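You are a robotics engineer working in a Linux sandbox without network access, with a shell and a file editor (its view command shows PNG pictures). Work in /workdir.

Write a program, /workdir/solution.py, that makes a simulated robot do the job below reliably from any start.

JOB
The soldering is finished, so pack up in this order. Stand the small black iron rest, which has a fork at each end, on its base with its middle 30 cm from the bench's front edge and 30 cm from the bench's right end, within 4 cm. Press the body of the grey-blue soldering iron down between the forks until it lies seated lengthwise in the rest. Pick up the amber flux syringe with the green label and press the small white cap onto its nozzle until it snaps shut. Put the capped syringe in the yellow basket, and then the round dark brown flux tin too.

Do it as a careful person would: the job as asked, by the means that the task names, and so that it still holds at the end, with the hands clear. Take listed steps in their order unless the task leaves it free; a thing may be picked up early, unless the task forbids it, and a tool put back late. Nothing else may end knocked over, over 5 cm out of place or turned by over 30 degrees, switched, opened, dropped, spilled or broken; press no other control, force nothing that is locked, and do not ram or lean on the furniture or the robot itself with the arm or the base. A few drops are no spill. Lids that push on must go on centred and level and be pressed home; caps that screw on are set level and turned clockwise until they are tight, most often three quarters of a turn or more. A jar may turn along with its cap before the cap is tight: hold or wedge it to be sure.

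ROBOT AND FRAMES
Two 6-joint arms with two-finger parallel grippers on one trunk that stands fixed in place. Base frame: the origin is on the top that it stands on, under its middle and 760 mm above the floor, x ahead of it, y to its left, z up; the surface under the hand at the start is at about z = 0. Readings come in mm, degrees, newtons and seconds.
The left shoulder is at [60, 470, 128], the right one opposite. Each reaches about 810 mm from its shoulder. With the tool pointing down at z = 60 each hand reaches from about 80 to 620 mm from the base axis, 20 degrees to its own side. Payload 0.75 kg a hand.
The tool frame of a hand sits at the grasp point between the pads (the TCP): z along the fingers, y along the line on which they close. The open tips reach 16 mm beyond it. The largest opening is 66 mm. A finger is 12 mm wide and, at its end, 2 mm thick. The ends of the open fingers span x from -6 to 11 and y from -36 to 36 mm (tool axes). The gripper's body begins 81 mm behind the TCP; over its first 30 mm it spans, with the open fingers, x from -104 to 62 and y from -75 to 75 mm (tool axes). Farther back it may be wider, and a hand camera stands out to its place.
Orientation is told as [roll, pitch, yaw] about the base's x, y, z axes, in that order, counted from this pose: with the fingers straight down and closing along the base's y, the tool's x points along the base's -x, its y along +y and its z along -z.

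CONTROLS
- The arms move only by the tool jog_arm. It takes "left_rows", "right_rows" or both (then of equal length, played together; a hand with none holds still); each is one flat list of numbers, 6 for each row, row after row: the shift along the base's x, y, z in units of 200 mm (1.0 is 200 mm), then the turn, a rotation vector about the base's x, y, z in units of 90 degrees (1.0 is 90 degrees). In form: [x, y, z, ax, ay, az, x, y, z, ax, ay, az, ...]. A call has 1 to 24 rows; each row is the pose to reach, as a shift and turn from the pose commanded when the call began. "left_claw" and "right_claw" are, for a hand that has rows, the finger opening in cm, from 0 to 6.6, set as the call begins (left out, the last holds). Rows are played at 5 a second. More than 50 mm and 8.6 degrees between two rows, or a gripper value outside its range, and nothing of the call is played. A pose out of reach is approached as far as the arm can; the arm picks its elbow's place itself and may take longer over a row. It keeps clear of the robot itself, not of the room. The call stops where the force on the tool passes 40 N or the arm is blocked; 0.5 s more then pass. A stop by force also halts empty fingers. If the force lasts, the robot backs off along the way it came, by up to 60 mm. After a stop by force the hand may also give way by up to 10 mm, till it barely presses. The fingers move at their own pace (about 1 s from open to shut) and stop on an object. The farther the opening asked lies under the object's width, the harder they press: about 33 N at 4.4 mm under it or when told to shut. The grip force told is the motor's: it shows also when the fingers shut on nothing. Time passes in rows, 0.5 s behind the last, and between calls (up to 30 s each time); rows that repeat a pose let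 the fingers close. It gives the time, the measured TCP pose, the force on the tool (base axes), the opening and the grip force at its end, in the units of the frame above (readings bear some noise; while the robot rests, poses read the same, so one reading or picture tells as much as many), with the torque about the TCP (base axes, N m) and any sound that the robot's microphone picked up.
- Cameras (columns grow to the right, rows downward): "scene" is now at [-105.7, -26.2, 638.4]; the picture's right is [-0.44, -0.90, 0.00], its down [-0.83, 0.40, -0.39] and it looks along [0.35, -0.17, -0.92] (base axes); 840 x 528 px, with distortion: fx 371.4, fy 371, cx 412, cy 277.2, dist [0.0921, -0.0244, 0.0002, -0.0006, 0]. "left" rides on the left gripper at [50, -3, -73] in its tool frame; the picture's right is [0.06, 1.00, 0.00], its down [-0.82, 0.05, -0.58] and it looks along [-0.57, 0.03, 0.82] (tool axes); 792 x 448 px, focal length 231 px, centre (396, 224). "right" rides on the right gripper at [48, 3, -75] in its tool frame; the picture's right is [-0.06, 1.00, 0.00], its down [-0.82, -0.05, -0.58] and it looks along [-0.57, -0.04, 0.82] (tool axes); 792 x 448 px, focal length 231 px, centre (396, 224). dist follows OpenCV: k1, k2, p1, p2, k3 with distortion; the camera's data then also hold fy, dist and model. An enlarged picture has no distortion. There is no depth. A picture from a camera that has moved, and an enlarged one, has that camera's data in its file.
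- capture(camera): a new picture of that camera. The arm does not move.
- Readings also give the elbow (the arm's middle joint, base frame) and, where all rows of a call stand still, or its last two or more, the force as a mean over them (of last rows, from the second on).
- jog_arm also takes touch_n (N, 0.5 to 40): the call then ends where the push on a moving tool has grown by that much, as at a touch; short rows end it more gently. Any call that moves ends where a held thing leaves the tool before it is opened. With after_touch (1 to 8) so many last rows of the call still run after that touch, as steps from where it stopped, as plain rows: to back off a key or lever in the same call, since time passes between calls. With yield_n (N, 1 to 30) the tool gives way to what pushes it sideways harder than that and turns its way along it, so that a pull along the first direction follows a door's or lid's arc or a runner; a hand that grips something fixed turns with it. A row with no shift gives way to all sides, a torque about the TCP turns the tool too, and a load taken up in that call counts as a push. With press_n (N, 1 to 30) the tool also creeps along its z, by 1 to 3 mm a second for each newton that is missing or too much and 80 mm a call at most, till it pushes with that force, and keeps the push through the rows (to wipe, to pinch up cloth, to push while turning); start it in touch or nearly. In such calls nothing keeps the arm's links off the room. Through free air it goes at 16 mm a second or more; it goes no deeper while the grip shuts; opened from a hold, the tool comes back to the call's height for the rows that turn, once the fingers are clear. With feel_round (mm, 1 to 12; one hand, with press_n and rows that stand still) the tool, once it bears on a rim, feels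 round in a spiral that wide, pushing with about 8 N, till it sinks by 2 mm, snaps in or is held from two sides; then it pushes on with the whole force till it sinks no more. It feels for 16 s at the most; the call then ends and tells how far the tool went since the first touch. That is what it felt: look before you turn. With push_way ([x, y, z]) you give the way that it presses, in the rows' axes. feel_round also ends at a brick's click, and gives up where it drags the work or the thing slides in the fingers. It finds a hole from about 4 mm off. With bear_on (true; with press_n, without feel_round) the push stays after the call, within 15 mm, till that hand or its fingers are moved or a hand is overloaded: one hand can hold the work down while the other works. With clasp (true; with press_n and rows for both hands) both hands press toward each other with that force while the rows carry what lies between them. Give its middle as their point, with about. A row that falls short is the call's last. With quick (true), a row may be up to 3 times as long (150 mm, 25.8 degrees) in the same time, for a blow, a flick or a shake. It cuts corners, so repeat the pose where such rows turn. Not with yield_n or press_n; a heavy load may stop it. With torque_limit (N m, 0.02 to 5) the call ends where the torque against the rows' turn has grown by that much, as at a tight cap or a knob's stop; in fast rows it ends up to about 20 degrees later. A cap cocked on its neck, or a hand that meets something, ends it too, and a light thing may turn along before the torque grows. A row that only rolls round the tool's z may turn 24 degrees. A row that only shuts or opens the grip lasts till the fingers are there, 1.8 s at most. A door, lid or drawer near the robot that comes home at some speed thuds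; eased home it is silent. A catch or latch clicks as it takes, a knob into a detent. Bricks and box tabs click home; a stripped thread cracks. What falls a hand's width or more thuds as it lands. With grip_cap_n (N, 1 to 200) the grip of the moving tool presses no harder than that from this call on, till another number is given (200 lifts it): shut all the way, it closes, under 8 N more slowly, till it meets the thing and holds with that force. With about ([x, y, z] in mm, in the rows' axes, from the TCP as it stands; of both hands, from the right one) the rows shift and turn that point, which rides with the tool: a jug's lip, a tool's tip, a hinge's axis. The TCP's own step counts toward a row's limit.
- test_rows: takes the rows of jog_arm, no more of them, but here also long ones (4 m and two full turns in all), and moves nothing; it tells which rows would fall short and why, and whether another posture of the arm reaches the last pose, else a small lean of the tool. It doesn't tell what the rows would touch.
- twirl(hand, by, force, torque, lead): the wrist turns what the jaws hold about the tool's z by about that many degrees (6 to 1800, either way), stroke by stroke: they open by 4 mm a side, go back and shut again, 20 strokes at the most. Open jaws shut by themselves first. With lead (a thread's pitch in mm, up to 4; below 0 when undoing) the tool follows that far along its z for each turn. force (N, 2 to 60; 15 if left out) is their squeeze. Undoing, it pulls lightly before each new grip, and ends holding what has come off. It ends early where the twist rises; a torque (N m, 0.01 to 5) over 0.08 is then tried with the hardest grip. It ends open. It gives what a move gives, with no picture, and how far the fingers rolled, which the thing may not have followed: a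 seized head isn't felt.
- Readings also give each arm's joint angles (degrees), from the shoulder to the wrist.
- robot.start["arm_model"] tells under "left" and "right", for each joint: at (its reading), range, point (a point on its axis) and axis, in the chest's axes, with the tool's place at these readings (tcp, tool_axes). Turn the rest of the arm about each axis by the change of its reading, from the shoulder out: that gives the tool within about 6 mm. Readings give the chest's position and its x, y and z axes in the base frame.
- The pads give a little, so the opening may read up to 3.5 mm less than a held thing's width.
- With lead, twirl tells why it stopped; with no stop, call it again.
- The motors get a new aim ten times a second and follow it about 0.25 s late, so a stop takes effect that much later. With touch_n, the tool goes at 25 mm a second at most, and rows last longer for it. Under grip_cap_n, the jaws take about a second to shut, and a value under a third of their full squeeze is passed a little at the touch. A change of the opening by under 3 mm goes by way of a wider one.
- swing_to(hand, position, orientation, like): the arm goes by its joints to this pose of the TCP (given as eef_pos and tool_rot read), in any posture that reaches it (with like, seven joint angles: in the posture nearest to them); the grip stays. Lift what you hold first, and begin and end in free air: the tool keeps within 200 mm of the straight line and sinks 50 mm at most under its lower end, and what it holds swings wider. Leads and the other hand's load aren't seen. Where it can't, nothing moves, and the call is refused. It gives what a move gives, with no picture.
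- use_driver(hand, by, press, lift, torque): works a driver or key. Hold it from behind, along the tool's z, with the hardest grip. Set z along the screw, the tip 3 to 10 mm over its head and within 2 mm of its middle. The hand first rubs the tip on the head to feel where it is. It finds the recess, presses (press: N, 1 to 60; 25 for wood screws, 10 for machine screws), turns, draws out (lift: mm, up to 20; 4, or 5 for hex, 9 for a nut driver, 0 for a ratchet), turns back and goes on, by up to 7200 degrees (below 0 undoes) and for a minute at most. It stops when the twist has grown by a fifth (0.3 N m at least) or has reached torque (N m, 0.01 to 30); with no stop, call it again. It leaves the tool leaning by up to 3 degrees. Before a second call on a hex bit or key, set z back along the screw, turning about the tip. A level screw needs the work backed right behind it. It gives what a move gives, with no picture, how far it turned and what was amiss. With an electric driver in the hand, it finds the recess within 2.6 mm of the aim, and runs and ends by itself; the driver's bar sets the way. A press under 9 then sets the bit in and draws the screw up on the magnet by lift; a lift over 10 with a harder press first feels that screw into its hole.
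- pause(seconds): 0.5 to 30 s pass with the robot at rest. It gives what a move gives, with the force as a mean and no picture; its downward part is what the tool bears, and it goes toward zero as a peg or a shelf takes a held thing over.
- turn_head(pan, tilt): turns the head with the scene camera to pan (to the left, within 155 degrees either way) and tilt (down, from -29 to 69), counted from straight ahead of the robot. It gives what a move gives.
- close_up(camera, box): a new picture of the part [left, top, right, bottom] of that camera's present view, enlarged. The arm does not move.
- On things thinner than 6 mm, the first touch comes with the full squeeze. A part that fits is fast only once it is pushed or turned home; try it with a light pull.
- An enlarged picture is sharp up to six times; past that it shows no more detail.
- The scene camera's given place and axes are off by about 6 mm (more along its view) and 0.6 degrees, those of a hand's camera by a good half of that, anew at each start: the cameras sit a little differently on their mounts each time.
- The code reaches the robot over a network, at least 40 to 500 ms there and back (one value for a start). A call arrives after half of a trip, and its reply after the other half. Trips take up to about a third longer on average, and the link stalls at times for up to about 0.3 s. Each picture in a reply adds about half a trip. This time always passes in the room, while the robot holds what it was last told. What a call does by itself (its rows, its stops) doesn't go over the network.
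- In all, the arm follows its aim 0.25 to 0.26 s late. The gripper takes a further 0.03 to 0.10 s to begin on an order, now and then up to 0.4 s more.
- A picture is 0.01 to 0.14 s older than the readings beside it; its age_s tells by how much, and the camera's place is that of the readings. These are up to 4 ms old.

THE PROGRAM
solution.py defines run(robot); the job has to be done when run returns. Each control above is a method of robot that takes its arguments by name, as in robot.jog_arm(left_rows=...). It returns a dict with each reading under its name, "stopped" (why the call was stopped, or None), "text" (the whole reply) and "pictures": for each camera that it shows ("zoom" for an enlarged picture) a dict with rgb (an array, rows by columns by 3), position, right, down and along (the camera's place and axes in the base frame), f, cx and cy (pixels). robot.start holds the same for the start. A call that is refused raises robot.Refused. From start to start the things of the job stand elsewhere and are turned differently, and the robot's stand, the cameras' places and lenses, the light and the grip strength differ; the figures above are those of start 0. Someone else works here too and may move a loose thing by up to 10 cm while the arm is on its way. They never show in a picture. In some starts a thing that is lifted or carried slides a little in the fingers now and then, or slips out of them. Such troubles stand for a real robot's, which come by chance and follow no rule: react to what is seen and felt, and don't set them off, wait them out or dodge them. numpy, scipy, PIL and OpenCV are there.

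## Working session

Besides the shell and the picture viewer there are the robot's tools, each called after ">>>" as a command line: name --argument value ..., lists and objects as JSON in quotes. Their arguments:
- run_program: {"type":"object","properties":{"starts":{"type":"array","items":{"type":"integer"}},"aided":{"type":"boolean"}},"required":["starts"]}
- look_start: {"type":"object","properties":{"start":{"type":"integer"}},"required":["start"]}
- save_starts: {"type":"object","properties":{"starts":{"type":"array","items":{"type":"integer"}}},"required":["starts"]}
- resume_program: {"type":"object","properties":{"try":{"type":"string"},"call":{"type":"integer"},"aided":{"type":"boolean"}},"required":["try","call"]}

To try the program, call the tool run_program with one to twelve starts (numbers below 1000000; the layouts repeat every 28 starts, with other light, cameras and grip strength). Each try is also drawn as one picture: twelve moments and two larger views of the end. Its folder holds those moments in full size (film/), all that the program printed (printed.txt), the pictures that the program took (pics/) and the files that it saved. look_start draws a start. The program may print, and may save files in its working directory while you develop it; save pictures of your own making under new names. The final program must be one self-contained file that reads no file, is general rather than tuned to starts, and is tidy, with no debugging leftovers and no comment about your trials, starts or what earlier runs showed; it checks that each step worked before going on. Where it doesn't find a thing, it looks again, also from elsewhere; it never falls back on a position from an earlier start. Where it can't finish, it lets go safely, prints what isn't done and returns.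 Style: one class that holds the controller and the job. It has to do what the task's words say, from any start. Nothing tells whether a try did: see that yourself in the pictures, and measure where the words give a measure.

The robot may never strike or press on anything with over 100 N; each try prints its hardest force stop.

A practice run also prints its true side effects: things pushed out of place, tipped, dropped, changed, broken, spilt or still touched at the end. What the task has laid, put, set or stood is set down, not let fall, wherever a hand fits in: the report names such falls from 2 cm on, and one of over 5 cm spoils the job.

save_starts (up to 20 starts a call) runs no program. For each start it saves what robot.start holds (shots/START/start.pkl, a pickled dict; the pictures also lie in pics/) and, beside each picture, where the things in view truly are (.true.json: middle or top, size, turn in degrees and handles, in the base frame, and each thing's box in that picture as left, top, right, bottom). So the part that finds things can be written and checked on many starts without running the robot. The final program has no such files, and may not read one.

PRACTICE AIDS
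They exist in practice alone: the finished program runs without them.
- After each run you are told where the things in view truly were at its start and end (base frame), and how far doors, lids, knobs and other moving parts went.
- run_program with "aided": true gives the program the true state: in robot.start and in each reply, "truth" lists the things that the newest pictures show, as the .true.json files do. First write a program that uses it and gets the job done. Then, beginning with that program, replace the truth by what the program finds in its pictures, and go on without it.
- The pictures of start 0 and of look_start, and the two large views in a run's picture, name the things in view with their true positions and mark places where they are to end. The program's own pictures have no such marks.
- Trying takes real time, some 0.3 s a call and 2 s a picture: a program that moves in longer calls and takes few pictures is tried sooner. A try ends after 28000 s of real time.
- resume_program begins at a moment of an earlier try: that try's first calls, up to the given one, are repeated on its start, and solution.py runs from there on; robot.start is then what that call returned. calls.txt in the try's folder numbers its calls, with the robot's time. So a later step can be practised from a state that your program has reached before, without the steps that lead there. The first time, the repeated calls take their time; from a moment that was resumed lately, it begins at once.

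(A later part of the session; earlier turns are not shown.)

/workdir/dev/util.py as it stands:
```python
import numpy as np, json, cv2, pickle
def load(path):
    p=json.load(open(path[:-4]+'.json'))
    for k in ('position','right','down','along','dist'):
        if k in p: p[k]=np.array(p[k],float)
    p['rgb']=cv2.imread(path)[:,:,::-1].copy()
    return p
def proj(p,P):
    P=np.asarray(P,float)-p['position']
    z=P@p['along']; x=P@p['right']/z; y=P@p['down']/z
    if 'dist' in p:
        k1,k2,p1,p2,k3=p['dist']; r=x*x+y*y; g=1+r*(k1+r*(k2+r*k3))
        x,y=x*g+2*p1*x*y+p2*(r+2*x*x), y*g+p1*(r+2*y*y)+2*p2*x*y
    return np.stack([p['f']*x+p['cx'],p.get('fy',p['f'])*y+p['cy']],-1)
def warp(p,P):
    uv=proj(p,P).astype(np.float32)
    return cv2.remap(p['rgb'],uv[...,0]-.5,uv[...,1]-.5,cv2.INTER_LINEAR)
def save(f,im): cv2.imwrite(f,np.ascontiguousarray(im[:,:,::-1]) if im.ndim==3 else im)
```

```bash
cd /workdir && cat src/p6.py src/p7.py; cat dev/logger.py
```

```text
    # ------------------------------------------------------------------ the rest and the iron

    def survey(self):
        """Calibrate the cameras and find the bench and the things on it."""
        self.calibrate_head()
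        self.corner = self.find_corner()
        for name in LOOKS:
            self.find(name)
        self.require('basket' in self.places, 'the basket cannot be found')
        bare = self.map_bare()
        self.survey_basket()
        self.calibrate('right')
        self.bare = bare

    def survey_basket(self):
        """Map what lies on the basket, first from the head and then also from the left hand; give both views."""
        top = self.apply(self.places['basket'], (0, 0, PILE_HEIGHT))
        views = [self.close_up(self.look_round(*SEARCH_VIEWS[0]), top, 150)]
        self.pile = self.map_pile(views)
        self.calibrate('left')
        self.travel('left', self.pointing_down(top + (-20, 110, 70), 105, 20))
        views.append(self.look('left'))
        self.pile = self.map_pile(views)
        self.park('left')
        return views

    def calibrate(self, hand):
        for yaw in (0, 40, -40):
            if not self.arm_error[hand].any():
                self.travel(hand, self.pointing_down(SHOULDER[hand] + (40, 230 * SIDE[hand], 20), yaw - 90 * SIDE[hand]))
                self.calibrate_hand(self.capture(hand))
        self.require(self.arm_error[hand].any(), f'the {hand} camera cannot be calibrated')

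    def rest_placed(self):
        return 'rest' in self.places and norm(self.places['rest'][:3, 3] - self.apply(self.corner, REST_GOAL)) < 30

    def seated(self):
        if 'rest' not in self.places or 'iron' not in self.places:
            return False
        iron = inv(self.places['rest']) @ self.places['iron']
        return (abs(self.step_to(self.frame(IRON_SEAT), iron)) < (15, 3.5, 4, 10, 4, 4)).all()

    def place_rest(self):
        """Stand the rest at its place, turned so that the iron in it will keep away from the other things."""
        self.take('right', 'rest', self.grips('rest'))
        others, stations = self.obstacles('rest', 'iron', *SIDE), self.stations('right', 'rest', {})
        both = self.shapes['rest'] + self.moved(self.frame(IRON_SEAT), self.shapes['iron'])
        goals = [self.frame(self.apply(self.corner, np.add(REST_GOAL, (*shift, 0))), (0, 0, self.heading(self.held('right', 'rest')) + turn))
                 for shift in sorted(product((0, -15, 15), repeat=2), key=norm) for turn in TURNS]
        goals.sort(key=lambda goal: -self.gap(goal, both, others))
        goal = self.easiest((goal, stations(self.aim('right', 'rest', goal))) for goal in goals)
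        self.require(goal is not None, 'there is no room for the rest at its place')
        self.set_down('right', 'rest', goal)
        self.let_go('right', 'rest')
        self.require(self.rest_placed(), 'the rest has missed its place')

    def seat_iron(self):
        self.take('right', 'iron', self.grips('iron'))

        def over_seat(height):
            return self.aim('right', 'iron', self.places['rest'] @ self.frame(IRON_SEAT), height)

        self.travel('right', over_seat(30))
        for height in (18, 13):
            view = self.look('right')
            self.check_load('iron', view)
            self.remeasure('rest', view)
            self.settle('right', over_seat(height))
        self.slide('right', over_seat(-1), 4)
        self.press('right', 14)
        self.require(self.pose('right')[2, 3] < over_seat(4)[2, 3], 'the iron has not gone down between the forks')
        self.let_go('right', 'iron')
        self.require(self.seated(), 'the iron is not seated')

    # ------------------------------------------------------------------ the cap

    def syringe_grips(self):
        """The left hand takes the syringe near its nozzle and aslant, so that its flange can be set down first."""
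        return [self.pointing_down((22, 0, -4.5), 0, 30)]

    def stand_syringe(self):
        """Stand the held syringe where the right hand can come from above; give that hand's yaw for it."""
        holder, capper = self.hand_shape(WIDTH['syringe'], self.loads['left']), self.hand_shape(OPENING['cap'], {})
        round_holder, round_capper = self.obstacles('left'), self.obstacles(*SIDE)

        def options():
            for spot, yaw in product(self.spots(25, self.pose('left')), TURNS):
                goal = self.frame(spot + (0, 0, 43), (0, 0, yaw)) @ self.frame(turn=(0, -90, 0))
                holding = self.aim('left', 'syringe', goal)
                facing = self.heading(holding @ self.frame(turn=(0, -90, 0)))
                above = self.pointing_down(self.apply(goal, CAP_SEAT), facing)
                yield (goal, facing), [('left', holding, holder, round_holder), ('left', self.raised(holding, CARRY), holder, round_holder),
                                       ('right', above, capper, round_capper)]

        plan = self.easiest(self.nearest_first(options()))
        self.require(plan, 'there is no room to stand the syringe')
        self.set_down('left', 'syringe', plan[0])
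        return plan[1]

    def nozzle_views(self, hands):
        """Enlarged views of the nozzle, each camera placed so that it agrees with the held syringe."""
        syringe, views = self.held('left', 'syringe'), []
        for hand in hands:
            view = self.close_up(self.look(hand), self.apply(syringe, CAP_SEAT), 32)
            seen, quality = self.fit(self.shapes['syringe'], syringe, [view], (2, 2, 2, 0, 0, 0), self.scenery('syringe'))
            self.require(quality > 0.4, f'the {hand} camera does not see the nozzle')
            views.append({**view, 'pose': syringe @ inv(seen) @ view['pose']})
        return views

    def cap_syringe(self):
        self.make_handy('left', 'syringe', self.syringe_grips())
        self.take('right', 'cap', self.grips('cap', [0]))
        self.park('right')
        self.take('left', 'syringe', self.syringe_grips())
        yaw = self.stand_syringe()

        def over_nozzle(height):
            seat = self.apply(self.held('left', 'syringe'), CAP_SEAT)
            return self.pointing_down(seat + (0, 0, height), yaw) @ self.frame(-self.loads['right']['cap'][:3, 3])

        self.travel('right', over_nozzle(30))
        self.look('right')
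        self.sound = None
        for _ in range(4):
            self.settle('right', over_nozzle(9), 2)
            cap, quality = self.fit(self.shapes['cap'], self.held('right', 'cap'), self.nozzle_views(SIDE), (2, 2, 2, 0, 0, 0), self.scenery('cap'))
            self.require(quality > 0.4, 'the cap is not seen over the nozzle')
            self.loads['right']['cap'] = inv(self.pose('right')) @ cap
            self.settle('right', over_nozzle(4), 1.2)
            self.slide('right', over_nozzle(-0.5), 3)
            self.feel_round('right', 14)
            self.capped = self.sound == 'snap'
            if self.capped:
                break
        self.require(self.capped, 'the cap has not snapped on')
        self.loads['right'].clear()
        self.shapes['syringe'][5:] = self.moved(self.frame(CAP_SEAT, (0, 90, 0)), self.shapes['cap'])
        self.set_claw('right', OPENING['cap'])
        self.back_off('right', self.raised(self.pose('right'), HOVER))
        self.park('right')

    # ------------------------------------------------------------------ the basket

    def relief(self, way, points, margin):
        """How high balls round the points reach along a way's z axis, on a grid of 2 mm about that axis."""
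        points, relief = self.apply(inv(way), points), np.full((300, 300), -np.inf)
        points = points[norm(points, axis=1) < 290]
        np.maximum.at(relief, tuple(np.round(points[:, :2] / 2 + 150).astype(int).T), points[:, 2])
        reach = margin // 2
        ball = margin ** 2 - 4 * np.square(np.mgrid[-reach:reach + 1, -reach:reach + 1]).sum(0)
        return grey_dilation(relief, footprint=ball >= 0, structure=np.sqrt(ball.clip(0)))

    def deepest(self, name, turns, slants):
        """The turn, the slant and the end pose of the straight way on which the left hand gets its load lowest into the basket."""
        basket, load = self.places['basket'], self.loads['left'][name]
        walls = np.vstack([self.skin(self.shapes['hollow']), self.skin(self.shapes['basket'])])
        walls = walls[(walls[:, 2] < 85) | (self.outside(self.shapes['hollow'][0], walls) > 0.1)]
        walls = self.apply(basket, np.vstack([walls, *(self.apply(pose, self.skin(self.shapes[thing])) for thing, pose in self.stowed.items())]))
        skin = self.skin(self.hand_shape(self.opening('left') + RELEASE, self.loads['left']))
        best = (RIM_HEIGHT, None)
        for slant in slants:
            way = basket @ self.frame(turn=(slant, 0, 0))
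            relief = np.maximum(self.relief(way, walls, WALL_GAP), self.relief(way, self.apply(basket, self.pile), PILE_GAP))
            cells = np.argwhere(relief > -np.inf)
            ends = np.column_stack([2 * (cells - 150), grey_dilation(relief, 9)[tuple(cells.T)]])
            ends = self.apply(self.frame(turn=(slant, 0, 0)), ends)
            cells = cells[(self.outside(self.shapes['hollow'][0], ends) < 0) & (ends[:, 2] < RIM_HEIGHT)]
            for turn in turns if len(cells) else ():
                points = self.apply(inv(way) @ self.frame(basket[:3, 3]) @ turn, skin[self.apply(turn, skin)[:, 2] < PILE_HEIGHT])
                covered = (cells @ (300, 1))[:, None] + np.round(points[:, :2] / 2).astype(int) @ (300, 1)
                spots = self.apply(way, np.column_stack([2 * (cells - 150), (relief.take(covered) - points[:, 2]).max(1)]))
                costs = abs(self.apply(inv(basket), spots + (turn @ load)[:3, 3])) @ (0.12, 0.4, 1)
                pose = self.frame(spots[costs.argmin()]) @ turn
                if costs.min() < best[0] and self.joint_room('left', self.entrance(pose, slant)) > 0.6:
                    best = (costs.min(), (turn, slant, pose))
        self.require(best[1], f'there is no room for the {name} in the basket')
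        return best[1]

    def entrance(self, pose, slant, share=1.0):
        """The pose that lies this share of a slanting way out of the basket."""
        direction = (self.places['basket'] @ self.frame(turn=(slant, 0, 0)))[:3, 2]
        return self.frame(direction * share * PILE_HEIGHT / direction[2]) @ pose

    def stow(self, name):
        """Lower the left hand's load into the basket, keeping off what lies there, and let go."""
        turns = [self.pointing_down((0, 0, 0), yaw, pitch) @ self.frame(turn=(roll, 0, 0))
                 for yaw, pitch, roll in product(range(0, 360, 15), range(-20, 21, 10), (0, -12, 12))]
        middle = self.frame(self.apply(self.places['basket'], (0, 0, RIM_HEIGHT / 2)))
        turn, slant, pose = self.deepest(name, [turn for turn in turns if self.joint_room('left', middle @ turn) > 1], (0, -15, 15, -30, 30))
        self.travel('left', self.entrance(pose, slant))
        view = self.look('left')
        self.check_load(name, view)
        self.remeasure('basket', view)
        pose = self.deepest(name, [turn], [slant])[2]
        for share in (0.85, 0.35, 0):
            self.settle('left', self.entrance(pose, slant, share), 2.5)
        self.capture('left')
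        self.stowed[name] = inv(self.places['basket']) @ self.held('left', name)
        self.loads['left'].clear()
        self.set_claw('left', self.opening('left') + RELEASE)
        self.capture('left')
        self.back_off('left', self.entrance(pose, slant))
        self.set_claw('left', 66)
        self.park('left')

    def stow_syringe(self):
        """Stow the syringe, and measure how it has come to lie."""
        if not self.loads['left']:
            self.take('left', 'syringe', self.syringe_grips())
        self.stow('syringe')
        basket, left_at, views = self.places['basket'], self.stowed['syringe'], self.survey_basket()
        flange = basket @ self.frame((*self.apply(left_at, (-43, 0, 0))[:2], 14), (0, 0, self.heading(left_at)))
        guesses = [flange @ self.frame(turn=(0, 0, turn)) @ self.frame(turn=(0, -rise, 0)) @ self.frame((43, 0, 0))
                   for turn, rise in product(range(-60, 61, 15), (8, 22, 36, 50))]
        pose, _ = self.best(self.fit(self.shapes['syringe'], guess, views, (4, 4, 3, 0, 5, 5), ()) for guess in guesses)
        self.stowed['syringe'] = inv(basket) @ pose

    def stow_tin(self):
        """Stow the tin pinched like a coin; fingers that span its diameter do not fit into the basket."""
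        if not self.loads['left']:
            self.take('right', 'tin', self.grips('tin'))
            self.hand_over('tin', [self.frame(turn=(0, 0, self.heading(inv(self.loads['right']['tin'])) + yaw))
                                   @ self.frame((13, 0, 0), (0, -90, 0)) @ self.frame(turn=(0, 0, roll))
                                   for yaw in (0, 180) for roll in (90, -90)], TIN_THICKNESS)
        self.stow('tin')

    # ------------------------------------------------------------------ the job as a whole

    def withdraw(self):
        """Note which loads are lost, lay down the others but for a pinched tin, and take the hands out of the way."""
        for hand in SIDE:
            for name in list(self.loads[hand]) if self.opening(hand) < 4 else ():
                pose = inv(self.places['basket']) @ self.held(hand, name)
                if self.outside(self.shapes['hollow'][0], np.r_[pose[:2, 3], RIM_HEIGHT]) < 0:
                    self.stowed[name] = pose
                self.loads[hand].clear()
            if hand in self.retreat:
                self.back_off(hand, self.retreat[hand])
        for hand in sorted(SIDE, key=lambda hand: len(self.loads[hand])):
            if 'tin' not in self.loads[hand] or self.opening(hand) > 2 * TIN_THICKNESS:
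                self.lay_aside(hand)
            self.park(hand)

    def look_again(self):
        """Find anew whatever is not held; a thing that turns up on the bench is no longer stowed or capped."""
        self.withdraw()
        basket = self.places['basket']
        if self.find('basket') and abs(self.heading(inv(basket) @ self.places['basket'])) > 90:
            self.places['basket'] = self.places['basket'] @ self.frame(turn=(0, 0, 180))
        known = {'basket'}.union(*self.loads.values())
        if self.seated() and all(self.confirm(name, self.places[name]) for name in ('rest', 'iron')):
            known |= {'rest', 'iron'}
        names = [name for name in LOOKS if name not in known]
        for name in names:
            self.places.pop(name, None)
        for name in filter(self.find, names):
            self.stowed.pop(name, None)
        if 'cap' in self.places:
            self.capped = False
            del self.shapes['syringe'][5:]

    def give_up(self):
        """Lay down whatever is still held, and take the hands away."""
        try:
            self.withdraw()
            for hand, name in [(hand, name) for hand in SIDE for name in self.loads[hand]]:
                self.slide(hand, self.raised(self.pose(hand), -CARRY), 4)
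                self.let_go(hand, name)
        except (RuntimeError, self.robot.Refused) as trouble:
            print(f'Trouble while letting go: {trouble}')

    def run(self):
        """Do the steps in order; after any trouble, and at the end, look again and take up what is not done."""
        steps = (('placing the rest', self.place_rest, self.rest_placed),
                 ('seating the iron', self.seat_iron, self.seated),
                 ('capping the syringe', self.cap_syringe, lambda: self.capped),
                 ('stowing the syringe', self.stow_syringe, lambda: 'syringe' in self.stowed),
                 ('stowing the tin', self.stow_tin, lambda: 'tin' in self.stowed))
        for _ in range(ROUNDS):
            try:
                if self.bare is None:
                    self.survey()
                else:
                    self.look_again()
                if all(done() for _, _, done in steps):
                    return
                for _, step, done in steps:
                    if not done():
                        step()
            except (RuntimeError, self.robot.Refused) as trouble:
                print(f'Looking again, because {trouble}')
        if self.bare is not None:
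            self.give_up()
        print('Not done:', ', '.join(words for words, _, done in steps if not done()) or 'the last check')


def run(robot):
    PackUp(robot).run()


import pickle, time, traceback
np.set_printoptions(suppress=True, precision=1, linewidth=200)
TRUE = {'rest': 'soldering iron rest', 'iron': 'cordless soldering iron', 'syringe': 'flux syringe', 'tin': 'burnt flux tin', 'basket': 'yellow basket', 'cap': 'syringe cap'}


def show(p):
    return f"{p[:3, 3]} rpy{Rotation.from_matrix(p[:3, :3]).as_euler('xyz', degrees=True)}"


class Dev(PackUp):
    verbose = True

    def __init__(self, robot):
        self.log, self.truth, self.n = [], {}, 0
        super().__init__(robot)
        self.note(robot.start, 'start', {})

    def note(self, r, name, kw):
        for t in r.get('truth') or []:
            self.truth[t['name']] = t
        self.log.append(dict(name=name, kw=kw, state={k: v for k, v in self.state.items() if k not in ('pictures', 'truth', 'arm_model')}, truth=r.get('truth'),
                             pics={c: {k: v for k, v in p.items() if k != 'rgb'} for c, p in (r.get('pictures') or {}).items()},
                             mind=pickle.loads(pickle.dumps({k: getattr(self, k) for k in ('mount', 'arm_error', 'arm_covariance', 'loads', 'places', 'lead', 'capped', 'stowed')}))))

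    def say(self, *a):
        print(f'[{self.n} t{self.state["time"]:.0f}]', *a, file=open('dev.txt', 'a'))

    def call(self, control, **kw):
        self.n += 1
        r = super().call(control, **kw)
        self.note(r, control, kw)
        extra = [l for l in r['text'].split('\n') if l and not l.startswith(('time', 'left_', 'right_', 'chest', 'head', 'left joints', 'right joints'))]
        if control not in ('capture', 'close_up', 'test_rows') and (extra or r['stopped']):
            self.say(control, 'TEXT', extra, r['stopped'])
        return r

    def slide(self, hand, end, *a, **k):
        start = self.pose(hand)
        r = super().slide(hand, end, *a, **k)
        if self.verbose:
            self.say('  slide', hand, self.step_to(start, end)[:3], 'left', self.step_to(self.pose(hand), end), 'F', self.state[hand + '_wrist_force'], k or '')
        return r

    def travel(self, hand, pose, *a, **k):
        super().travel(hand, pose, *a, **k)
        self.say('travel', hand, show(pose), 'q', self.solve(hand, pose).round(), 'left', self.step_to(self.pose(hand), pose))

    def set_claw(self, hand, opening, **k):
        super().set_claw(hand, opening, **k)
        self.say('claw', hand, round(opening), '->', self.opening(hand), self.state[hand + '_grasp_force'], 'at', self.pose(hand)[:3, 3])

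    def register(self, view):
        before = self.pose(view['camera'])
        super().register(view); r = view['placed']
        if not r or norm(self.step_to(before, self.pose(view['camera']))[:3]) > 3:
            self.say('  register', view['camera'], r, self.step_to(before, self.pose(view['camera'])))
        return r

    fits = ()

    def fit(self, parts, pose, views, spread, screens):
        r = super().fit(parts, pose, views, spread, screens)
        self.fits += (round(r[1], 2),)
        if len(views) == 2 and parts is self.shapes['cap']:
            self.tell('cap', 'over nozzle', pose, r[0])
        return r

    def tell(self, name, what, before, after):
        t = self.truth.get(TRUE.get(name), {})
        mid = after is not None and self.apply(after, {'iron': (29.8, 0, 0), 'rest': (0, 0, 14), 'basket': (0, 0, 47)}.get(name, (0, 0, 0)))
        self.say('  fit', what, name, 'q', self.fits if len(self.fits) < 4 else (self.fits[0], max(self.fits), max(self.fits[-2:])), *(('at', after[:3, 3].round()) if after is not None else ()),
                 *(('moved', self.step_to(before, after)) if before is not None and after is not None else ()), *(('err', mid - t['centre'], 'tilt', t['tilt']) if t and after is not None else ()))
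        self.fits = ()

    def remeasure(self, name, view):
        self.fits, before = (), self.places[name]
        try:
            super().remeasure(name, view)
        finally:
            self.tell(name, 'place', before, self.places[name])

    def measure_load(self, name, view):
        self.fits, before = (), self.held(view['camera'], name)
        r = super().measure_load(name, view)
        self.tell(name, 'load', before, self.held(view['camera'], name))
        return r

    def spot(self, name, view):
        self.fits = ()
        r = super().spot(name, view)
        if r or self.fits:
            self.tell(name, f'spot {r}', None, self.places.get(name))
        return r

    def confirm(self, name, pose):
        self.fits = ()
        r = super().confirm(name, pose)
        self.tell(name, f'confirm {r}', pose, self.places.get(name))
        return r

    def require(self, condition, trouble):
        if not condition:
            self.say('TROUBLE', trouble)
        super().require(condition, trouble)

    def restore(self, run, n):
        log = pickle.load(open(f'/workdir/runs/{run}/log.pkl', 'rb'))
        self.__dict__.update(pickle.load(open(f'/workdir/runs/{run}/maps.pkl', 'rb')))
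        self.__dict__.update(log[min(n + 1, len(log) - 1)]['mind'])
        if self.capped:
            self.shapes['syringe'] += self.moved(self.frame(CAP_SEAT, (0, 90, 0)), self.shapes['cap'])
        self.state = {**log[n]['state'], **self.robot.start}

    def dump(self):
        pickle.dump(self.log, open('log.pkl', 'wb'))
        pickle.dump({k: getattr(self, k) for k in ('grain', 'wood', 'corner', 'bare', 'pile')}, open('maps.pkl', 'wb'))


def run(robot):
    J = Dev(robot)
    try:
        main(J)
    except Exception:
        J.say(traceback.format_exc()); print(traceback.format_exc().split('\n')[-2])
    J.dump()
    J.say('cpu', time.process_time())
```

```bash
cd /workdir && cat dev/ed.py dev/off.py dev/d.sh dev/v.py; cat dev/mock.py; tail -n 32 runs/022_start33/dev.txt | cut -c1-220
```

```text
def sub(f, *pairs):
    s = open(f).read()
    for a, b in pairs:
        assert s.count(a) == 1, (f, a, s.count(a))
        s = s.replace(a, b)
    open(f, 'w').write(s)
def method(f, name, text):
    """replace a whole method (with its decorator) by text"""
    import re
    s = open(f).read()
    m = re.search(r'(    @staticmethod\n)?    def ' + name + r'\(.*?\n(?=\n    (def |@|# -)|\Z|\n\Z|\n\ndef )', s, re.S)
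    assert m, name
    text = text.strip('\n')
    s = s[:m.start()] + (text + '\n' + s[m.end():] if text else s[m.end() + 1:])
    open(f, 'w').write(s)
import sys,glob,time,pickle,types; sys.path.insert(0,'/workdir/dev')
from util import load,save
from sol import *
np.set_printoptions(suppress=True,linewidth=200,precision=2)
def records(run):
    log=[l for l in pickle.load(open(run+'/log.pkl','rb'))]
    out=[]; F={c:iter(sorted(glob.glob(f'{run}/pics/*_{c}.png'),key=lambda f:int(f.split('/')[-1].split('_')[0]))) for c in ('scene','left','right','zoom')}
    for i,l in enumerate(log):
        if i==0 and not glob.glob(run+'/pics/000_*'): continue
        for c in l['pics']:
            out.append(dict(l,i=i,file=next(F[c],None),cam=c if c!='zoom' else l['kw']['camera'],zoom=c=='zoom'))
    return out
def view(J,r):
    J.state.update(r['state']); return J.make_view(r['cam'],load(r['file']))
def boot(run,n=5):
    R=records(run)
    J=PackUp(types.SimpleNamespace(start=R[0]['state']))
    S=[r for r in R if r['cam']=='scene' and not r['zoom']]
    S=S[1:6] if len(S)>5 else ([S[0]]*2+S[1:])[-5:]
    it=iter(S); J.look_round=lambda *a: view(J,next(it))
    J.calibrate_head(); del J.look_round
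    return J,R
def draw(J,v,items,pad=25,size=None):
    im=v['rgb'].astype(np.uint8).copy()
    P=[J.project(v,J.outline(p,T,v,v.get('screens',[]))[0]) for p,T in items]; A=np.vstack(P+[J.project(v,items[0][1][:3,3])[None]])
    lo=np.clip(A.min(0)-pad,0,np.array(im.shape[1::-1])-20).astype(int); hi=np.maximum(A.max(0)+pad,lo+20).astype(int)
    im=im[lo[1]:hi[1],lo[0]:hi[0]]; size=size or 380; s=size/max(im.shape[:2]); im=cv2.resize(im,None,fx=s,fy=s,interpolation=cv2.INTER_CUBIC)
    for p,c in zip(P,[(0,255,0),(255,0,255),(0,255,255),(255,0,0)]):
        for u,w in (p-lo+.5)*s-.5: cv2.circle(im,(int(round(u)),int(round(w))),1,c,-1)
    o=np.zeros((size,size,3),np.uint8); o[:im.shape[0],:im.shape[1]]=im[:size,:size]; return o
def tile(ims,cols=4,f='pics/a.jpg'):
    ims=list(ims)+[ims[0]*0]*(-len(ims)%cols); save(f,np.vstack([np.hstack(ims[i:i+cols]) for i in range(0,len(ims),cols)]))
def at(run,n):
    """controller as it was right after call n of a Dev run (mind as of the next call), and that call's view"""
    run=run if run.startswith('/') else glob.glob(f'/workdir/runs/{run}')[0]
    log=pickle.load(open(run+'/log.pkl','rb')); J=PackUp(types.SimpleNamespace(start=log[n]['state']))
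    J.__dict__.update(pickle.load(open(run+'/maps.pkl','rb'))); J.__dict__.update(log[min(n+1,len(log)-1)]['mind']); J.before=log[n]['mind']; J.log=log
    r=[r for r in records(run) if r['i']==n]
    return J,(J.make_view(r[0]['cam'],load(r[0]['file'])) if r else None)
def show(p): return f"{p[:3, 3].round(1)} rpy{Rotation.from_matrix(p[:3, :3]).as_euler('xyz', degrees=True).round(1)}"
#!/bin/sh
# d.sh run from to [grep -v pattern]
awk -F'[][ ]' -v a=$2 -v b=$3 '$2>=a && $2<=b' /workdir/runs/$1/dev.txt | grep -v -E "${4:-zzzz}" | sed -E 's/ +/ /g; s/\[ /[/g; s/\.( |\])/\1/g; s/\.0([], ])/\1/g' | cut -c1-${W:-200}
from off import *
ims=[]
for a in sys.argv[2:]:
    run,ns=a.split(':')
    for n in map(int,ns.split(',')):
        J,v=at(run,n); print(run,n,v['camera'],J.opening('left'),J.opening('right'),J.state['right_grasp_force'])
        im=v['rgb'].astype(np.uint8); s=min(594/im.shape[1],336/im.shape[0]); im=cv2.resize(im,None,fx=s,fy=s,interpolation=cv2.INTER_AREA); o=np.zeros((336,594,3),np.uint8); o[:im.shape[0],:im.shape[1]]=im; ims.append(o)
tile(ims,int(sys.argv[1]))
"""kinematic dry run of the planning on true layouts"""
from off import *
import json,os
from multiprocessing import Pool
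P0=pickle.load(open('/workdir/dev/pile2.pkl','rb'))
class M(PackUp):
    def __init__(J,s):
        super().__init__(types.SimpleNamespace(start={'left_width':66,'right_width':66},Refused=KeyboardInterrupt))
        T={}
        for c in ('scene','left','right'): T.update({x['name']:x for x in json.load(open(f'/workdir/shots/{s}/pics/000_{c}.true.json'))['things']})
        T.setdefault('burnt flux tin',dict(centre=(-102,57,5),yaw=0))
        f=lambda n,z,d=0: J.frame((*T[n]['centre'][:2],z),(0,0,T[n]['yaw']+d))
        o=np.round(np.array(T['flux syringe']['centre'])-(121,-166,9)).astype(int); J.o=o
        J.places.update(basket=f('yellow basket',0,180),rest=f('soldering iron rest',0),iron=f('cordless soldering iron',8.5)@J.frame((-29.8,0,0)),syringe=f('flux syringe',9,180),tin=f('burnt flux tin',5),cap=J.frame(o+(220,-100,6)))
        J.corner=J.frame(o+(-60,-520,0))
        J.pile=J.apply(inv(J.places['basket']),P0+o)
        c=J.cells-o; b=(c[...,0]>-40)&(c[...,0]<335)&(c[...,1]>-500)&~((c[...,0]>235)&(c[...,1]>-10))&~((abs(c[...,0]-280)<40)&(abs(c[...,1]+370)<55))
        b&=(norm(J.cells[...,:2],axis=-1)>62)&~((J.cells[...,0]<0)&(abs(J.cells[...,1])<50))
        for h in SIDE: b&=(norm(J.cells[...,:2]-SHOULDER[h][:2],axis=-1)>115)&~((J.cells[...,0]<60)&(abs(J.cells[...,1])>410))
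        J.bare=b.astype(np.uint8); J.out=[]; J.P={h:J.pointing_down(SHOULDER[h]+(40,230*SIDE[h],20),-90*SIDE[h]) for h in SIDE}; J.min=99
    def survey(J): J.park('left')
    def survey_basket(J): pass
    def stow(J,n):
        if 'STOW' in os.environ: return super().stow(n)
        J.travel('left',J.pointing_down(J.o+(190,165,183),180,-15)); J.loads['left']={}; J.set_claw('left',66); J.park('left'); J.stowed[n]=np.eye(4)
    def pose(J,h): return J.P[h]
    def follow(J,h,poses):
        r=min(J.joint_room(h,p) for p in poses)
        if r<0.2: J.out.append(f'JOINT {h} {r:.2f}')
        J.P[h]=poses[-1]
    def travel(J,h,p):
        parts=J.hand_shape(J.opening(h),J.loads[h]); legs=J.route(h,p,parts); ob=J.obstacles(h)
        if legs:
            r=min(J.clearance(h,q,parts,ob) for l in legs for q in l)
            if r<13: J.out.append(f'ROUTE {h} {r:.0f} to {p[:3,3].round()}')
            if J.loads[h]: J.out.append(f'z{max(J.lowest(q,parts) for l in legs for q in l):.0f}')
        for l in legs: J.follow(h,l)
    def set_claw(J,h,o): J.state[h+'_width']=min(o,66)
    def grasp(J,h,w): J.state[h+'_width']=w
    def press(J,*a): pass
    def feel_round(J,*a):
        J.out.append(f"cap@{J.P['right'][:2,3].round()} ql{J.solve('left',J.P['left']).round()[2:]} gap{J.clearance('right',J.P['right'],J.hand_shape(33,{}),J.obstacles('right','syringe')):.0f}"); J.sound='snap'
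    def look(J,h): return dict(camera=h,placed=True)
    def capture(J,h): return None
    def nozzle_views(J,h): return []
    def fit(J,parts,pose,*a): return pose,1
    def look_again(J): J.park('left')
    def pick(J,h,n,g):
        p=J.places[n]@g; e=(J.joint_room(h,p),J.clearance(h,p,J.hand_shape(OPENING[n],{}),J.obstacles(*SIDE,n)))
        J.out.append(f'{h[0].upper()}:{n}'+(f'({e[0]:.1f},{e[1]:.0f})' if e[0]<1 or e[1]<14 else '')+(f'/{np.degrees(np.arccos(-p[2,2])):.0f}' if p[2,2]>-.99 else '')); super().pick(h,n,g)
    def let_go(J,h,n):
        super().let_go(h,n); J.out+=[f'@{J.places[n][:2,3].round()}{J.heading(J.places[n]):.0f}']*(n in ('syringe','tin'))
    def park(J,h):
        super().park(h); J.out+=[f'wait{J.P[h][:2,3].round()}']*len(J.loads[h])
    def hand_over(J,*a):
        super().hand_over(*a); J.out.append(f"over@{J.P['left'][:3,3].round()}")
    def deepest(J,n,turns,sl):
        t=time.time(); r=super().deepest(n,turns,sl); p=r[2]; J.out+=[f'{time.time()-t:.0f}s sl{r[1]}']*(len(sl)>1); L=p@J.loads['left'][n]
        if len(turns)==1: J.out.append(f"in:{(p[:3,3]-J.places['basket'][:3,3]).round()}{Rotation.from_matrix((p@J.frame(turn=(180,0,0)))[:3,:3]).as_euler('xyz',degrees=True).round()} c{L[2,3]:.0f} low{J.lowest(L,J.shapes[n]):.0f}")
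        return r
    def require(J,c,t):
        if not c: J.out.append('FAIL '+t); raise SystemError
def one(s):
    cv2.setNumThreads(1); J=M(s); t=time.time()
    try: J.run()
    except SystemError: pass
    return f'{s} {J.o[:2]} {time.time()-t:.0f}s '+' '.join(J.out).replace('.]',']').replace('. ',' ').replace('  ',' ').replace('  ',' ')
if __name__=='__main__':
    for r in Pool(2).imap(one,[int(a) for a in sys.argv[1:]] or range(28)): print(r,flush=True)
  File "solution.py", line 1306, in stow_syringe
    basket, left_at, views = self.places['basket'], self.stowed['syringe'], self.survey_basket()
                                                                            ~~~~~~~~~~~~~~~~~~^^
  File "solution.py", line 1114, in survey_basket
    self.pile = self.map_pile(views)
                ~~~~~~~~~~~~~^^^^^^^
  File "solution.py", line 695, in map_pile
    blocked = (yellowness < 0.5 * np.percentile(yellowness[beyond < 1], 90)) & ~bench & shown & (beyond < 45)
                                  ~~~~~~~~~~~~~^^^^^^^^^^^^^^^^^^^^^^^^^^^^
    return _quantile_unchecked(
        a, q, axis, out, overwrite_input, method, keepdims, weights)
    return _ureduce(a,
                    func=_quantile_ureduce_func,
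    ...<5 lines>...
                    overwrite_input=overwrite_input,
                    method=method)
    r = func(a, **kwargs)
    result = _quantile(arr,
                       quantiles=q,
    ...<2 lines>...
                       out=out,
                       weights=wgt)
    slices_having_nans = np.isnan(arr[-1, ...])
                                  ~~~^^^^^^^^^
IndexError: index -1 is out of bounds for axis 0 with size 0

[188 t413] cpu 69.256426586
```

```bash
cd /workdir && W=200 dev/d.sh 022_start33 150 190 'zzz' | head -50; W=200 dev/d.sh 022_start45 0 400 | grep -E "basket" 
```

```text
[150 t311] travel left [-114.4 -172.6 87.3] rpy[179.1 -59.9 -149.5] q [91 48 59 65 55 89] left [0.1 -0.8 1.7 -0.1 -0.2 -0.3]
[151 t311] fit load syringe q (0.66,) at [-111 -169 60] moved [-0.2 0.1 -2.3 0.3 -0.6 -0.9] err [-1.7 -1.9 -2.8] tilt 0
[152 t314] slide left [0.9 -0.9 -9.1] left [0.5 0.4 -2.6 -0 0.2 0.2] F [0.1, -1.8, 4.8] 
[153 t316] slide left [0.5 0.4 -11.6] left [0.1 0.4 0.1 -0.1 0 -0 ] F [-0.9, -1.7, 4.3] 
[159 t334] travel right [-112 -170.2 118.2] rpy[180 0 -150.5] q [119 0 108 0 72 90] left [2.5 0.7 2 1.7 0 -0.4]
[161 t337] slide right [3.9 -0.5 -18.7] left [0.1 0.6 0.5 0.2 -0.1 0.3] F [-1.5, 4.2, 5.4] 
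[165 t337] fit over nozzle cap q (0.78, 0.77, 0.69) at [-114 -172 98] moved [-3.7 -1.4 -0.7 0 0 0 ] err [-1.8 -1.9 -2 ] tilt 0
[166 t342] slide right [3.3 1.6 -3.2] left [0.5 -0.4 -0.7 -0 -0.1 0.3] F [-2.2, 1.6, 5.7] 
[167 t344] slide right [0.3 -0.3 -4.8] left [-0.5 -1 -1.1 -0.3 -0.2 0.3] F [-2.6, 0.9, 8.2] 
[168 t345] jog_arm TEXT ['the right tool went since the first touch: [-0.3, -0.3, -1]', 'heard: snap', 'stopped in row 5 (right hand): it sank and bears again, or is held from two sides; the commanded
[169 t347] claw right 33 -> 33.3 0 at [-108.9 -168 88.9]
[170 t350] slide right [0 0 45] left [0.5 -2.1 -2.7 -0.4 -0 -0.1] F [0.2, -0.4, -7.5] 
[173 t361] travel right [230 -360 178.2] rpy[-180 0 -147] q [33 -29 124 0 85 -0] left [-1.3 1.2 2.6 0.1 -0.4 -0.1]
[176 t390] travel left [107.6 48.2 179.1] rpy[-168 -20 -165] q [73 4 95 21 70 85] left [-1.2 0.5 -1.2 0.2 0.3 -0.3]
[177 t390] fit load syringe q (0.58, 0.65, 0.59) at [131 52 167] moved [0.3 -0.3 3 -0.9 -1.3 -1.4] err [1 -2.5 1.5] tilt 41
[177 t390] fit place basket q (0.53,) at [173 19 -2] moved [5.8 0.2 -1.9 -0.1 0.3 1 ] err [-0.4 -0.5 -1.9] tilt 0
[178 t395] slide left [5.8 5.3 -22.4] left [2.1 -1.2 0.2 0 0.1 0.1] F [0.3, -1.1, 4.5] 
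[179 t398] slide left [17 -1.2 -56.8] left [-0.4 -0.1 0.8 -0 -0.2 -0.1] F [0.5, -1.4, 5.9] 
[180 t401] slide left [10.1 -0.1 -39.1] left [0.7 -1.1 -0.5 0.2 -0 -0.1] F [-0.7, 0.9, 4.7] 
[182 t403] claw left 23 -> 22.8 0 at [142 54.7 60.7]
[184 t407] slide left [-29.5 -1.2 114 ] left [-1.7 2 1.3 -0.2 0.1 0.2] F [1.1, -2.6, -8.1] 
[185 t409] claw left 66 -> 66 0.1 at [113.8 51.6 174.6]
[186 t413] travel left [230 360 178.2] rpy[180 0 147] q [33 -29 124 -0 85 -0] left [0.5 -1.1 -1.8 -0.4 -1.2 0.3]
[188 t413] Traceback (most recent call last):
[188 t413] cpu 69.256426586
[13 t14] fit spot True basket q (0.63, 0.63, 0.51) at [166 20 0] err [-7.7 -0.3 0 ] tilt 0
[165 t443] fit place basket q (0.5,) at [172 18 -2] moved [5.8 -1.5 -1.8 0 0.1 0.3] err [-1.7 -1.9 -1.8] tilt 0
```

```bash
cd /workdir && cat dev/slides.py && python dev/slides.py 022 2>&1 | cut -c1-200 | head -60
```

```text
from off import *
TRUE = {'rest': 'soldering iron rest', 'iron': 'cordless soldering iron', 'syringe': 'flux syringe', 'tin': 'burnt flux tin', 'cap': 'syringe cap'}
for run in sorted(glob.glob('runs/'+sys.argv[1]+'*')):
    log=pickle.load(open(run+'/log.pkl','rb')); J=PackUp(types.SimpleNamespace(start={})); out=[]; last={}
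    for i,l in enumerate(log[:-1]):
        J.state=l['state']; J.__dict__.update(log[i+1]['mind'])
        for h in SIDE:
            if not J.loads[h]: last.pop(h,None)
        if l['name']!='capture' or l['kw']['camera']=='scene': continue
        h=l['kw']['camera']
        for n in l['mind']['loads'][h]:
            t=[t for t in l['truth'] or [] if t['name']==TRUE[n]]
            if not t: continue
            p=J.apply(inv(J.pose(h)),t[0]['centre'])
            if h not in last: out.append(f'|{n}{h[0]}'+str(p.round().astype(int)).replace('  ',' ')+f'w{J.opening(h):.0f}')
            elif norm(p-last[h])>2: out.append(f'{i}:'+str((p-last[h]).round().astype(int))+f'w{J.opening(h):.0f}')
            last[h]=p
    print(run[5:],' '.join(out).replace('  ',' ')[:420])
022_start32 |restr[ 2 0 -14]w44 |ironr[21 0 -9]w19 |capr[ 2 0 -4]w11 |syringel[-24 -1 5]w16 |syringel[-22 -1 6]w16 |tinr[ 0 1 -6]w51 |tinl[-1 1 14]w9 |tinl[-1 0 13]w9
022_start33 |restr[ 4 -1 -13]w44 46:[-3 1 0]w44 |ironr[-20 1 0]w20 |ironr[-20 0 -9]w19 87:[ 2 -1 0]w19 |syringer[-1 0 -7]w16 |capr[-2 -1 -4]w12 |syringel[-20 -1 6]w16 151:[-2 2 -1]w16 160:[1 2 0]w12 1
022_start39 |restr[ -2 0 -13]w44 |ironr[22 -1 -6]w19 |syringer[ 0 0 -5]w16 |capr[ 0 -1 -4]w12 |syringel[-22 -1 6]w16 144:[-3 -1 1]w16 158:[0 2 1]w16 |syringel[-25 3 9]w16 |tinl[-1 0 -4]w51 |tinr[ 0 -1
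022_start41 |restr[ 2 -1 -14]w44 |ironr[21 0 -8]w19 70:[ 0 -1 2]w19 |capr[ 1 -1 -4]w12 |syringel[-21 -1 5]w16 117:[1 3 1]w12 |syringel[-22 1 6]w16 |tinr[ 1 1 -5]w52 170:[1 0 5]w52 |tinl[ 2 -1 14]w9 |t
022_start42 |restr[ 2 0 -13]w44 45:[-34 15 25]w4 51:[ 1 -1 -8]w4
022_start45 |restr[ 2 -1 -14]w44 48:[-2 2 -1]w44 |ironr[ 22 1 -10]w19 |syringer[-3 -1 -6]w16 |capr[ 2 -2 -1]w12 |syringel[-21 0 6]w16 148:[-2 3 0]w12 165:[-1 1 2]w16 |syringel[-22 2 7]w16
022_start48 |restr[ 3 0 -12]w44 |ironr[ 1 0 -6]w19 |ironr[23 0 -9]w19 84:[0 0 3]w19 |capr[ 1 0 -3]w12 |syringel[-23 0 7]w16 152:[-3 1 3]w16 |syringel[-26 0 8]w16 |tinr[ 0 0 -6]w51 |tinl[ 0 0 14]w9 |ti
022_start54 |restr[ -9 -1 -14]w43 |ironr[-17 1 -10]w19 |capr[ 2 0 -2]w11 |syringel[-22 -1 5]w16 |syringel[-22 0 6]w16 |tinr[-1 0 -4]w51 |tinl[-1 0 13]w9 |tinl[-1 0 13]w9
```

```bash
cd /workdir && for s in 39 41 42; do echo == $s; W=190 dev/d.sh 022_start$s 0 999 'slide|register' | grep -E "TROUBLE|left the|TEXT" | head -12; done
```

```text
== 39
[44 t64] jog_arm TEXT ['stopped in row 10 (right hand): the held thing left the tool; the commanded pose is now the measured one'] stopped in row 10 (right hand): the held thing left the too
[44 t64] TROUBLE the right arm was stopped: stopped in row 10 (right hand): the held thing left the tool; the commanded pose is now the measured one
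[149 t271] jog_arm TEXT ['the right tool went since the first touch: [-0.2, 0.8, 0.1]', 'heard: snap', 'stopped in row 6 (right hand): it sank and bears again, or is held from two sides; the
== 41
[43 t58] jog_arm TEXT ['stopped in row 10 (right hand): the held thing left the tool; the commanded pose is now the measured one'] stopped in row 10 (right hand): the held thing left the too
[43 t58] TROUBLE the right arm was stopped: stopped in row 10 (right hand): the held thing left the tool; the commanded pose is now the measured one
[125 t210] jog_arm TEXT ['the right tool went since the first touch: [-0.1, -0.5, -1]', 'heard: snap', 'stopped in row 5 (right hand): it sank and bears again, or is held from two sides; the
== 42
[47 t80] jog_arm TEXT ['stops so far: 1, the hardest at 40 N', 'stopped in row 4 (right hand): the force on the tool passed its limit at 40 N (the readings are from after the stop); the comm
[47 t80] TROUBLE the right arm was stopped: stopped in row 4 (right hand): the force on the tool passed its limit at 40 N (the readings are from after the stop); the commanded pose is now th
[48 t82] jog_arm TEXT ['stops so far: 1, the hardest at 40 N'] None
[49 t84] jog_arm TEXT ['stops so far: 1, the hardest at 40 N'] None
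[50 t86] jog_arm TEXT ['stops so far: 1, the hardest at 40 N'] None
[52 t91] jog_arm TEXT ['stops so far: 1, the hardest at 40 N'] None
[53 t92] jog_arm TEXT ['stops so far: 2, the hardest at 41 N', 'stopped in row 5 (right hand): the force on the tool passed its limit at 41 N (the readings are from after the stop); the comm
[53 t92] TROUBLE the right arm was stopped: stopped in row 5 (right hand): the force on the tool passed its limit at 41 N (the readings are from after the stop); the commanded pose is now th
[54 t94] jog_arm TEXT ['stops so far: 2, the hardest at 41 N'] None
[55 t96] jog_arm TEXT ['stops so far: 2, the hardest at 41 N'] None
[57 t101] jog_arm TEXT ['stops so far: 2, the hardest at 41 N'] None
[58 t102] jog_arm TEXT ['stops so far: 3, the hardest at 53 N', 'stopped in row 4 (right hand): the force on the tool passed its limit at 53 N (the readings are from after the stop); the com
```

```bash
cd /workdir && W=170 dev/d.sh 022_start42 38 54 'zzz' | head -30; python dev/v.py 2 022_start42:42,45,51 022_start54:38
```

```text
[38 t60] fit place rest q (0.71,) at [344 -215 -0] moved [-0 0.2 -0 -0 -0 0 ] err [1 -0.6 -0.5] tilt 0
[39 t63] slide right [0.1 1 -22 ] left [0.8 -0.7 1 -0.1 -0.1 0.1] F [0.6, 0.6, 4.4] 
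[40 t65] slide right [0.8 -0.7 1 ] left [0.3 0.8 -0.2 0.4 -0.3 -0.2] F [-0.4, -0.7, -4.7] 
[41 t67] claw right 0 -> 43.5 31.9 at [346.3 -215.3 1.1]
[42 t69] slide right [0 0 22] left [0.8 1.3 1.9 0.6 -0.4 -0.1] F [-0.6, 0, -11.9] 
[43 t69] fit load rest q (0.74,) at [344 -217 20] moved [0.7 -1 0.1 -0.1 0 0.1] err [0.6 -0.7 -0.9] tilt 1
[44 t74] travel right [240.5 -270.2 23.5] rpy[-179.8 -0.1 -164.1] q [48 -4 133 -0 51 32] left [-0.4 -0.7 -2.3 -0.5 -0.3 0.3]
[45 t74] fit load rest q (0.24, 0.32, 0.16) at [240 -270 24] moved [0 0 0 0 0 0] err [-27.3 -24.3 24.2] tilt 0
[46 t79] slide right [-0.6 -0.8 -16.2] left [-2 -1.5 -9.5 -1 0.9 -0.1] F [-2, -4, 28.7] 
[47 t80] jog_arm TEXT ['stops so far: 1, the hardest at 40 N', 'stopped in row 4 (right hand): the force on the tool passed its limit at 40 N (the readings are from after
[47 t80] TROUBLE the right arm was stopped: stopped in row 4 (right hand): the force on the tool passed its limit at 40 N (the readings are from after the stop); the comm
[48 t82] jog_arm TEXT ['stops so far: 1, the hardest at 40 N'] None
[48 t82] slide right [-2.4 -1.8 6.9] left [0.5 -0.1 2 0.3 -0.3 0.2] F [1.5, -1.8, -5.8] 
[49 t84] jog_arm TEXT ['stops so far: 1, the hardest at 40 N'] None
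[49 t84] slide left [2.8 -3.5 -3.4] left [0.7 0.4 2.7 -0.3 -0.5 -0.1] F [0.6, 2, 4.6] 
[50 t86] jog_arm TEXT ['stops so far: 1, the hardest at 40 N'] None
[50 t86] travel right [241.5 -269.2 23.5] rpy[-179.8 -0.1 -164.3] q [48 -3 133 -0 51 32] left [-0.1 -0 0.1 0.2 -0 -0 ]
[51 t86] fit load rest q (0.21, 0.28, 0.22) at [240 -270 22] moved [0 0 0 0 0 0] err [-26.7 -23.2 16 ] tilt 1
[52 t91] jog_arm TEXT ['stops so far: 1, the hardest at 40 N'] None
[52 t91] slide right [-0.3 0.2 -14 ] left [-1.3 -0.4 -7 -0.4 0.5 0.1] F [0.3, 0.3, 25.5] 
[53 t92] jog_arm TEXT ['stops so far: 2, the hardest at 41 N', 'stopped in row 5 (right hand): the force on the tool passed its limit at 41 N (the readings are from after
[53 t92] TROUBLE the right arm was stopped: stopped in row 5 (right hand): the force on the tool passed its limit at 41 N (the readings are from after the stop); the comm
[54 t94] jog_arm TEXT ['stops so far: 2, the hardest at 41 N'] None
[54 t94] slide right [-1.9 -1.8 6.6] left [0 0.1 2.6 0.1 -0.2 0.2] F [0, 1.2, -6.8] Traceback (most recent call last):
  File "/workdir/dev/v.py", line 6, in <module>
    J,v=at(run,n); print(run,n,v['camera'],J.opening('left'),J.opening('right'),J.state['right_grasp_force'])
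                               ~^^^^^^^^^^
TypeError: 'NoneType' object is not subscriptable
```

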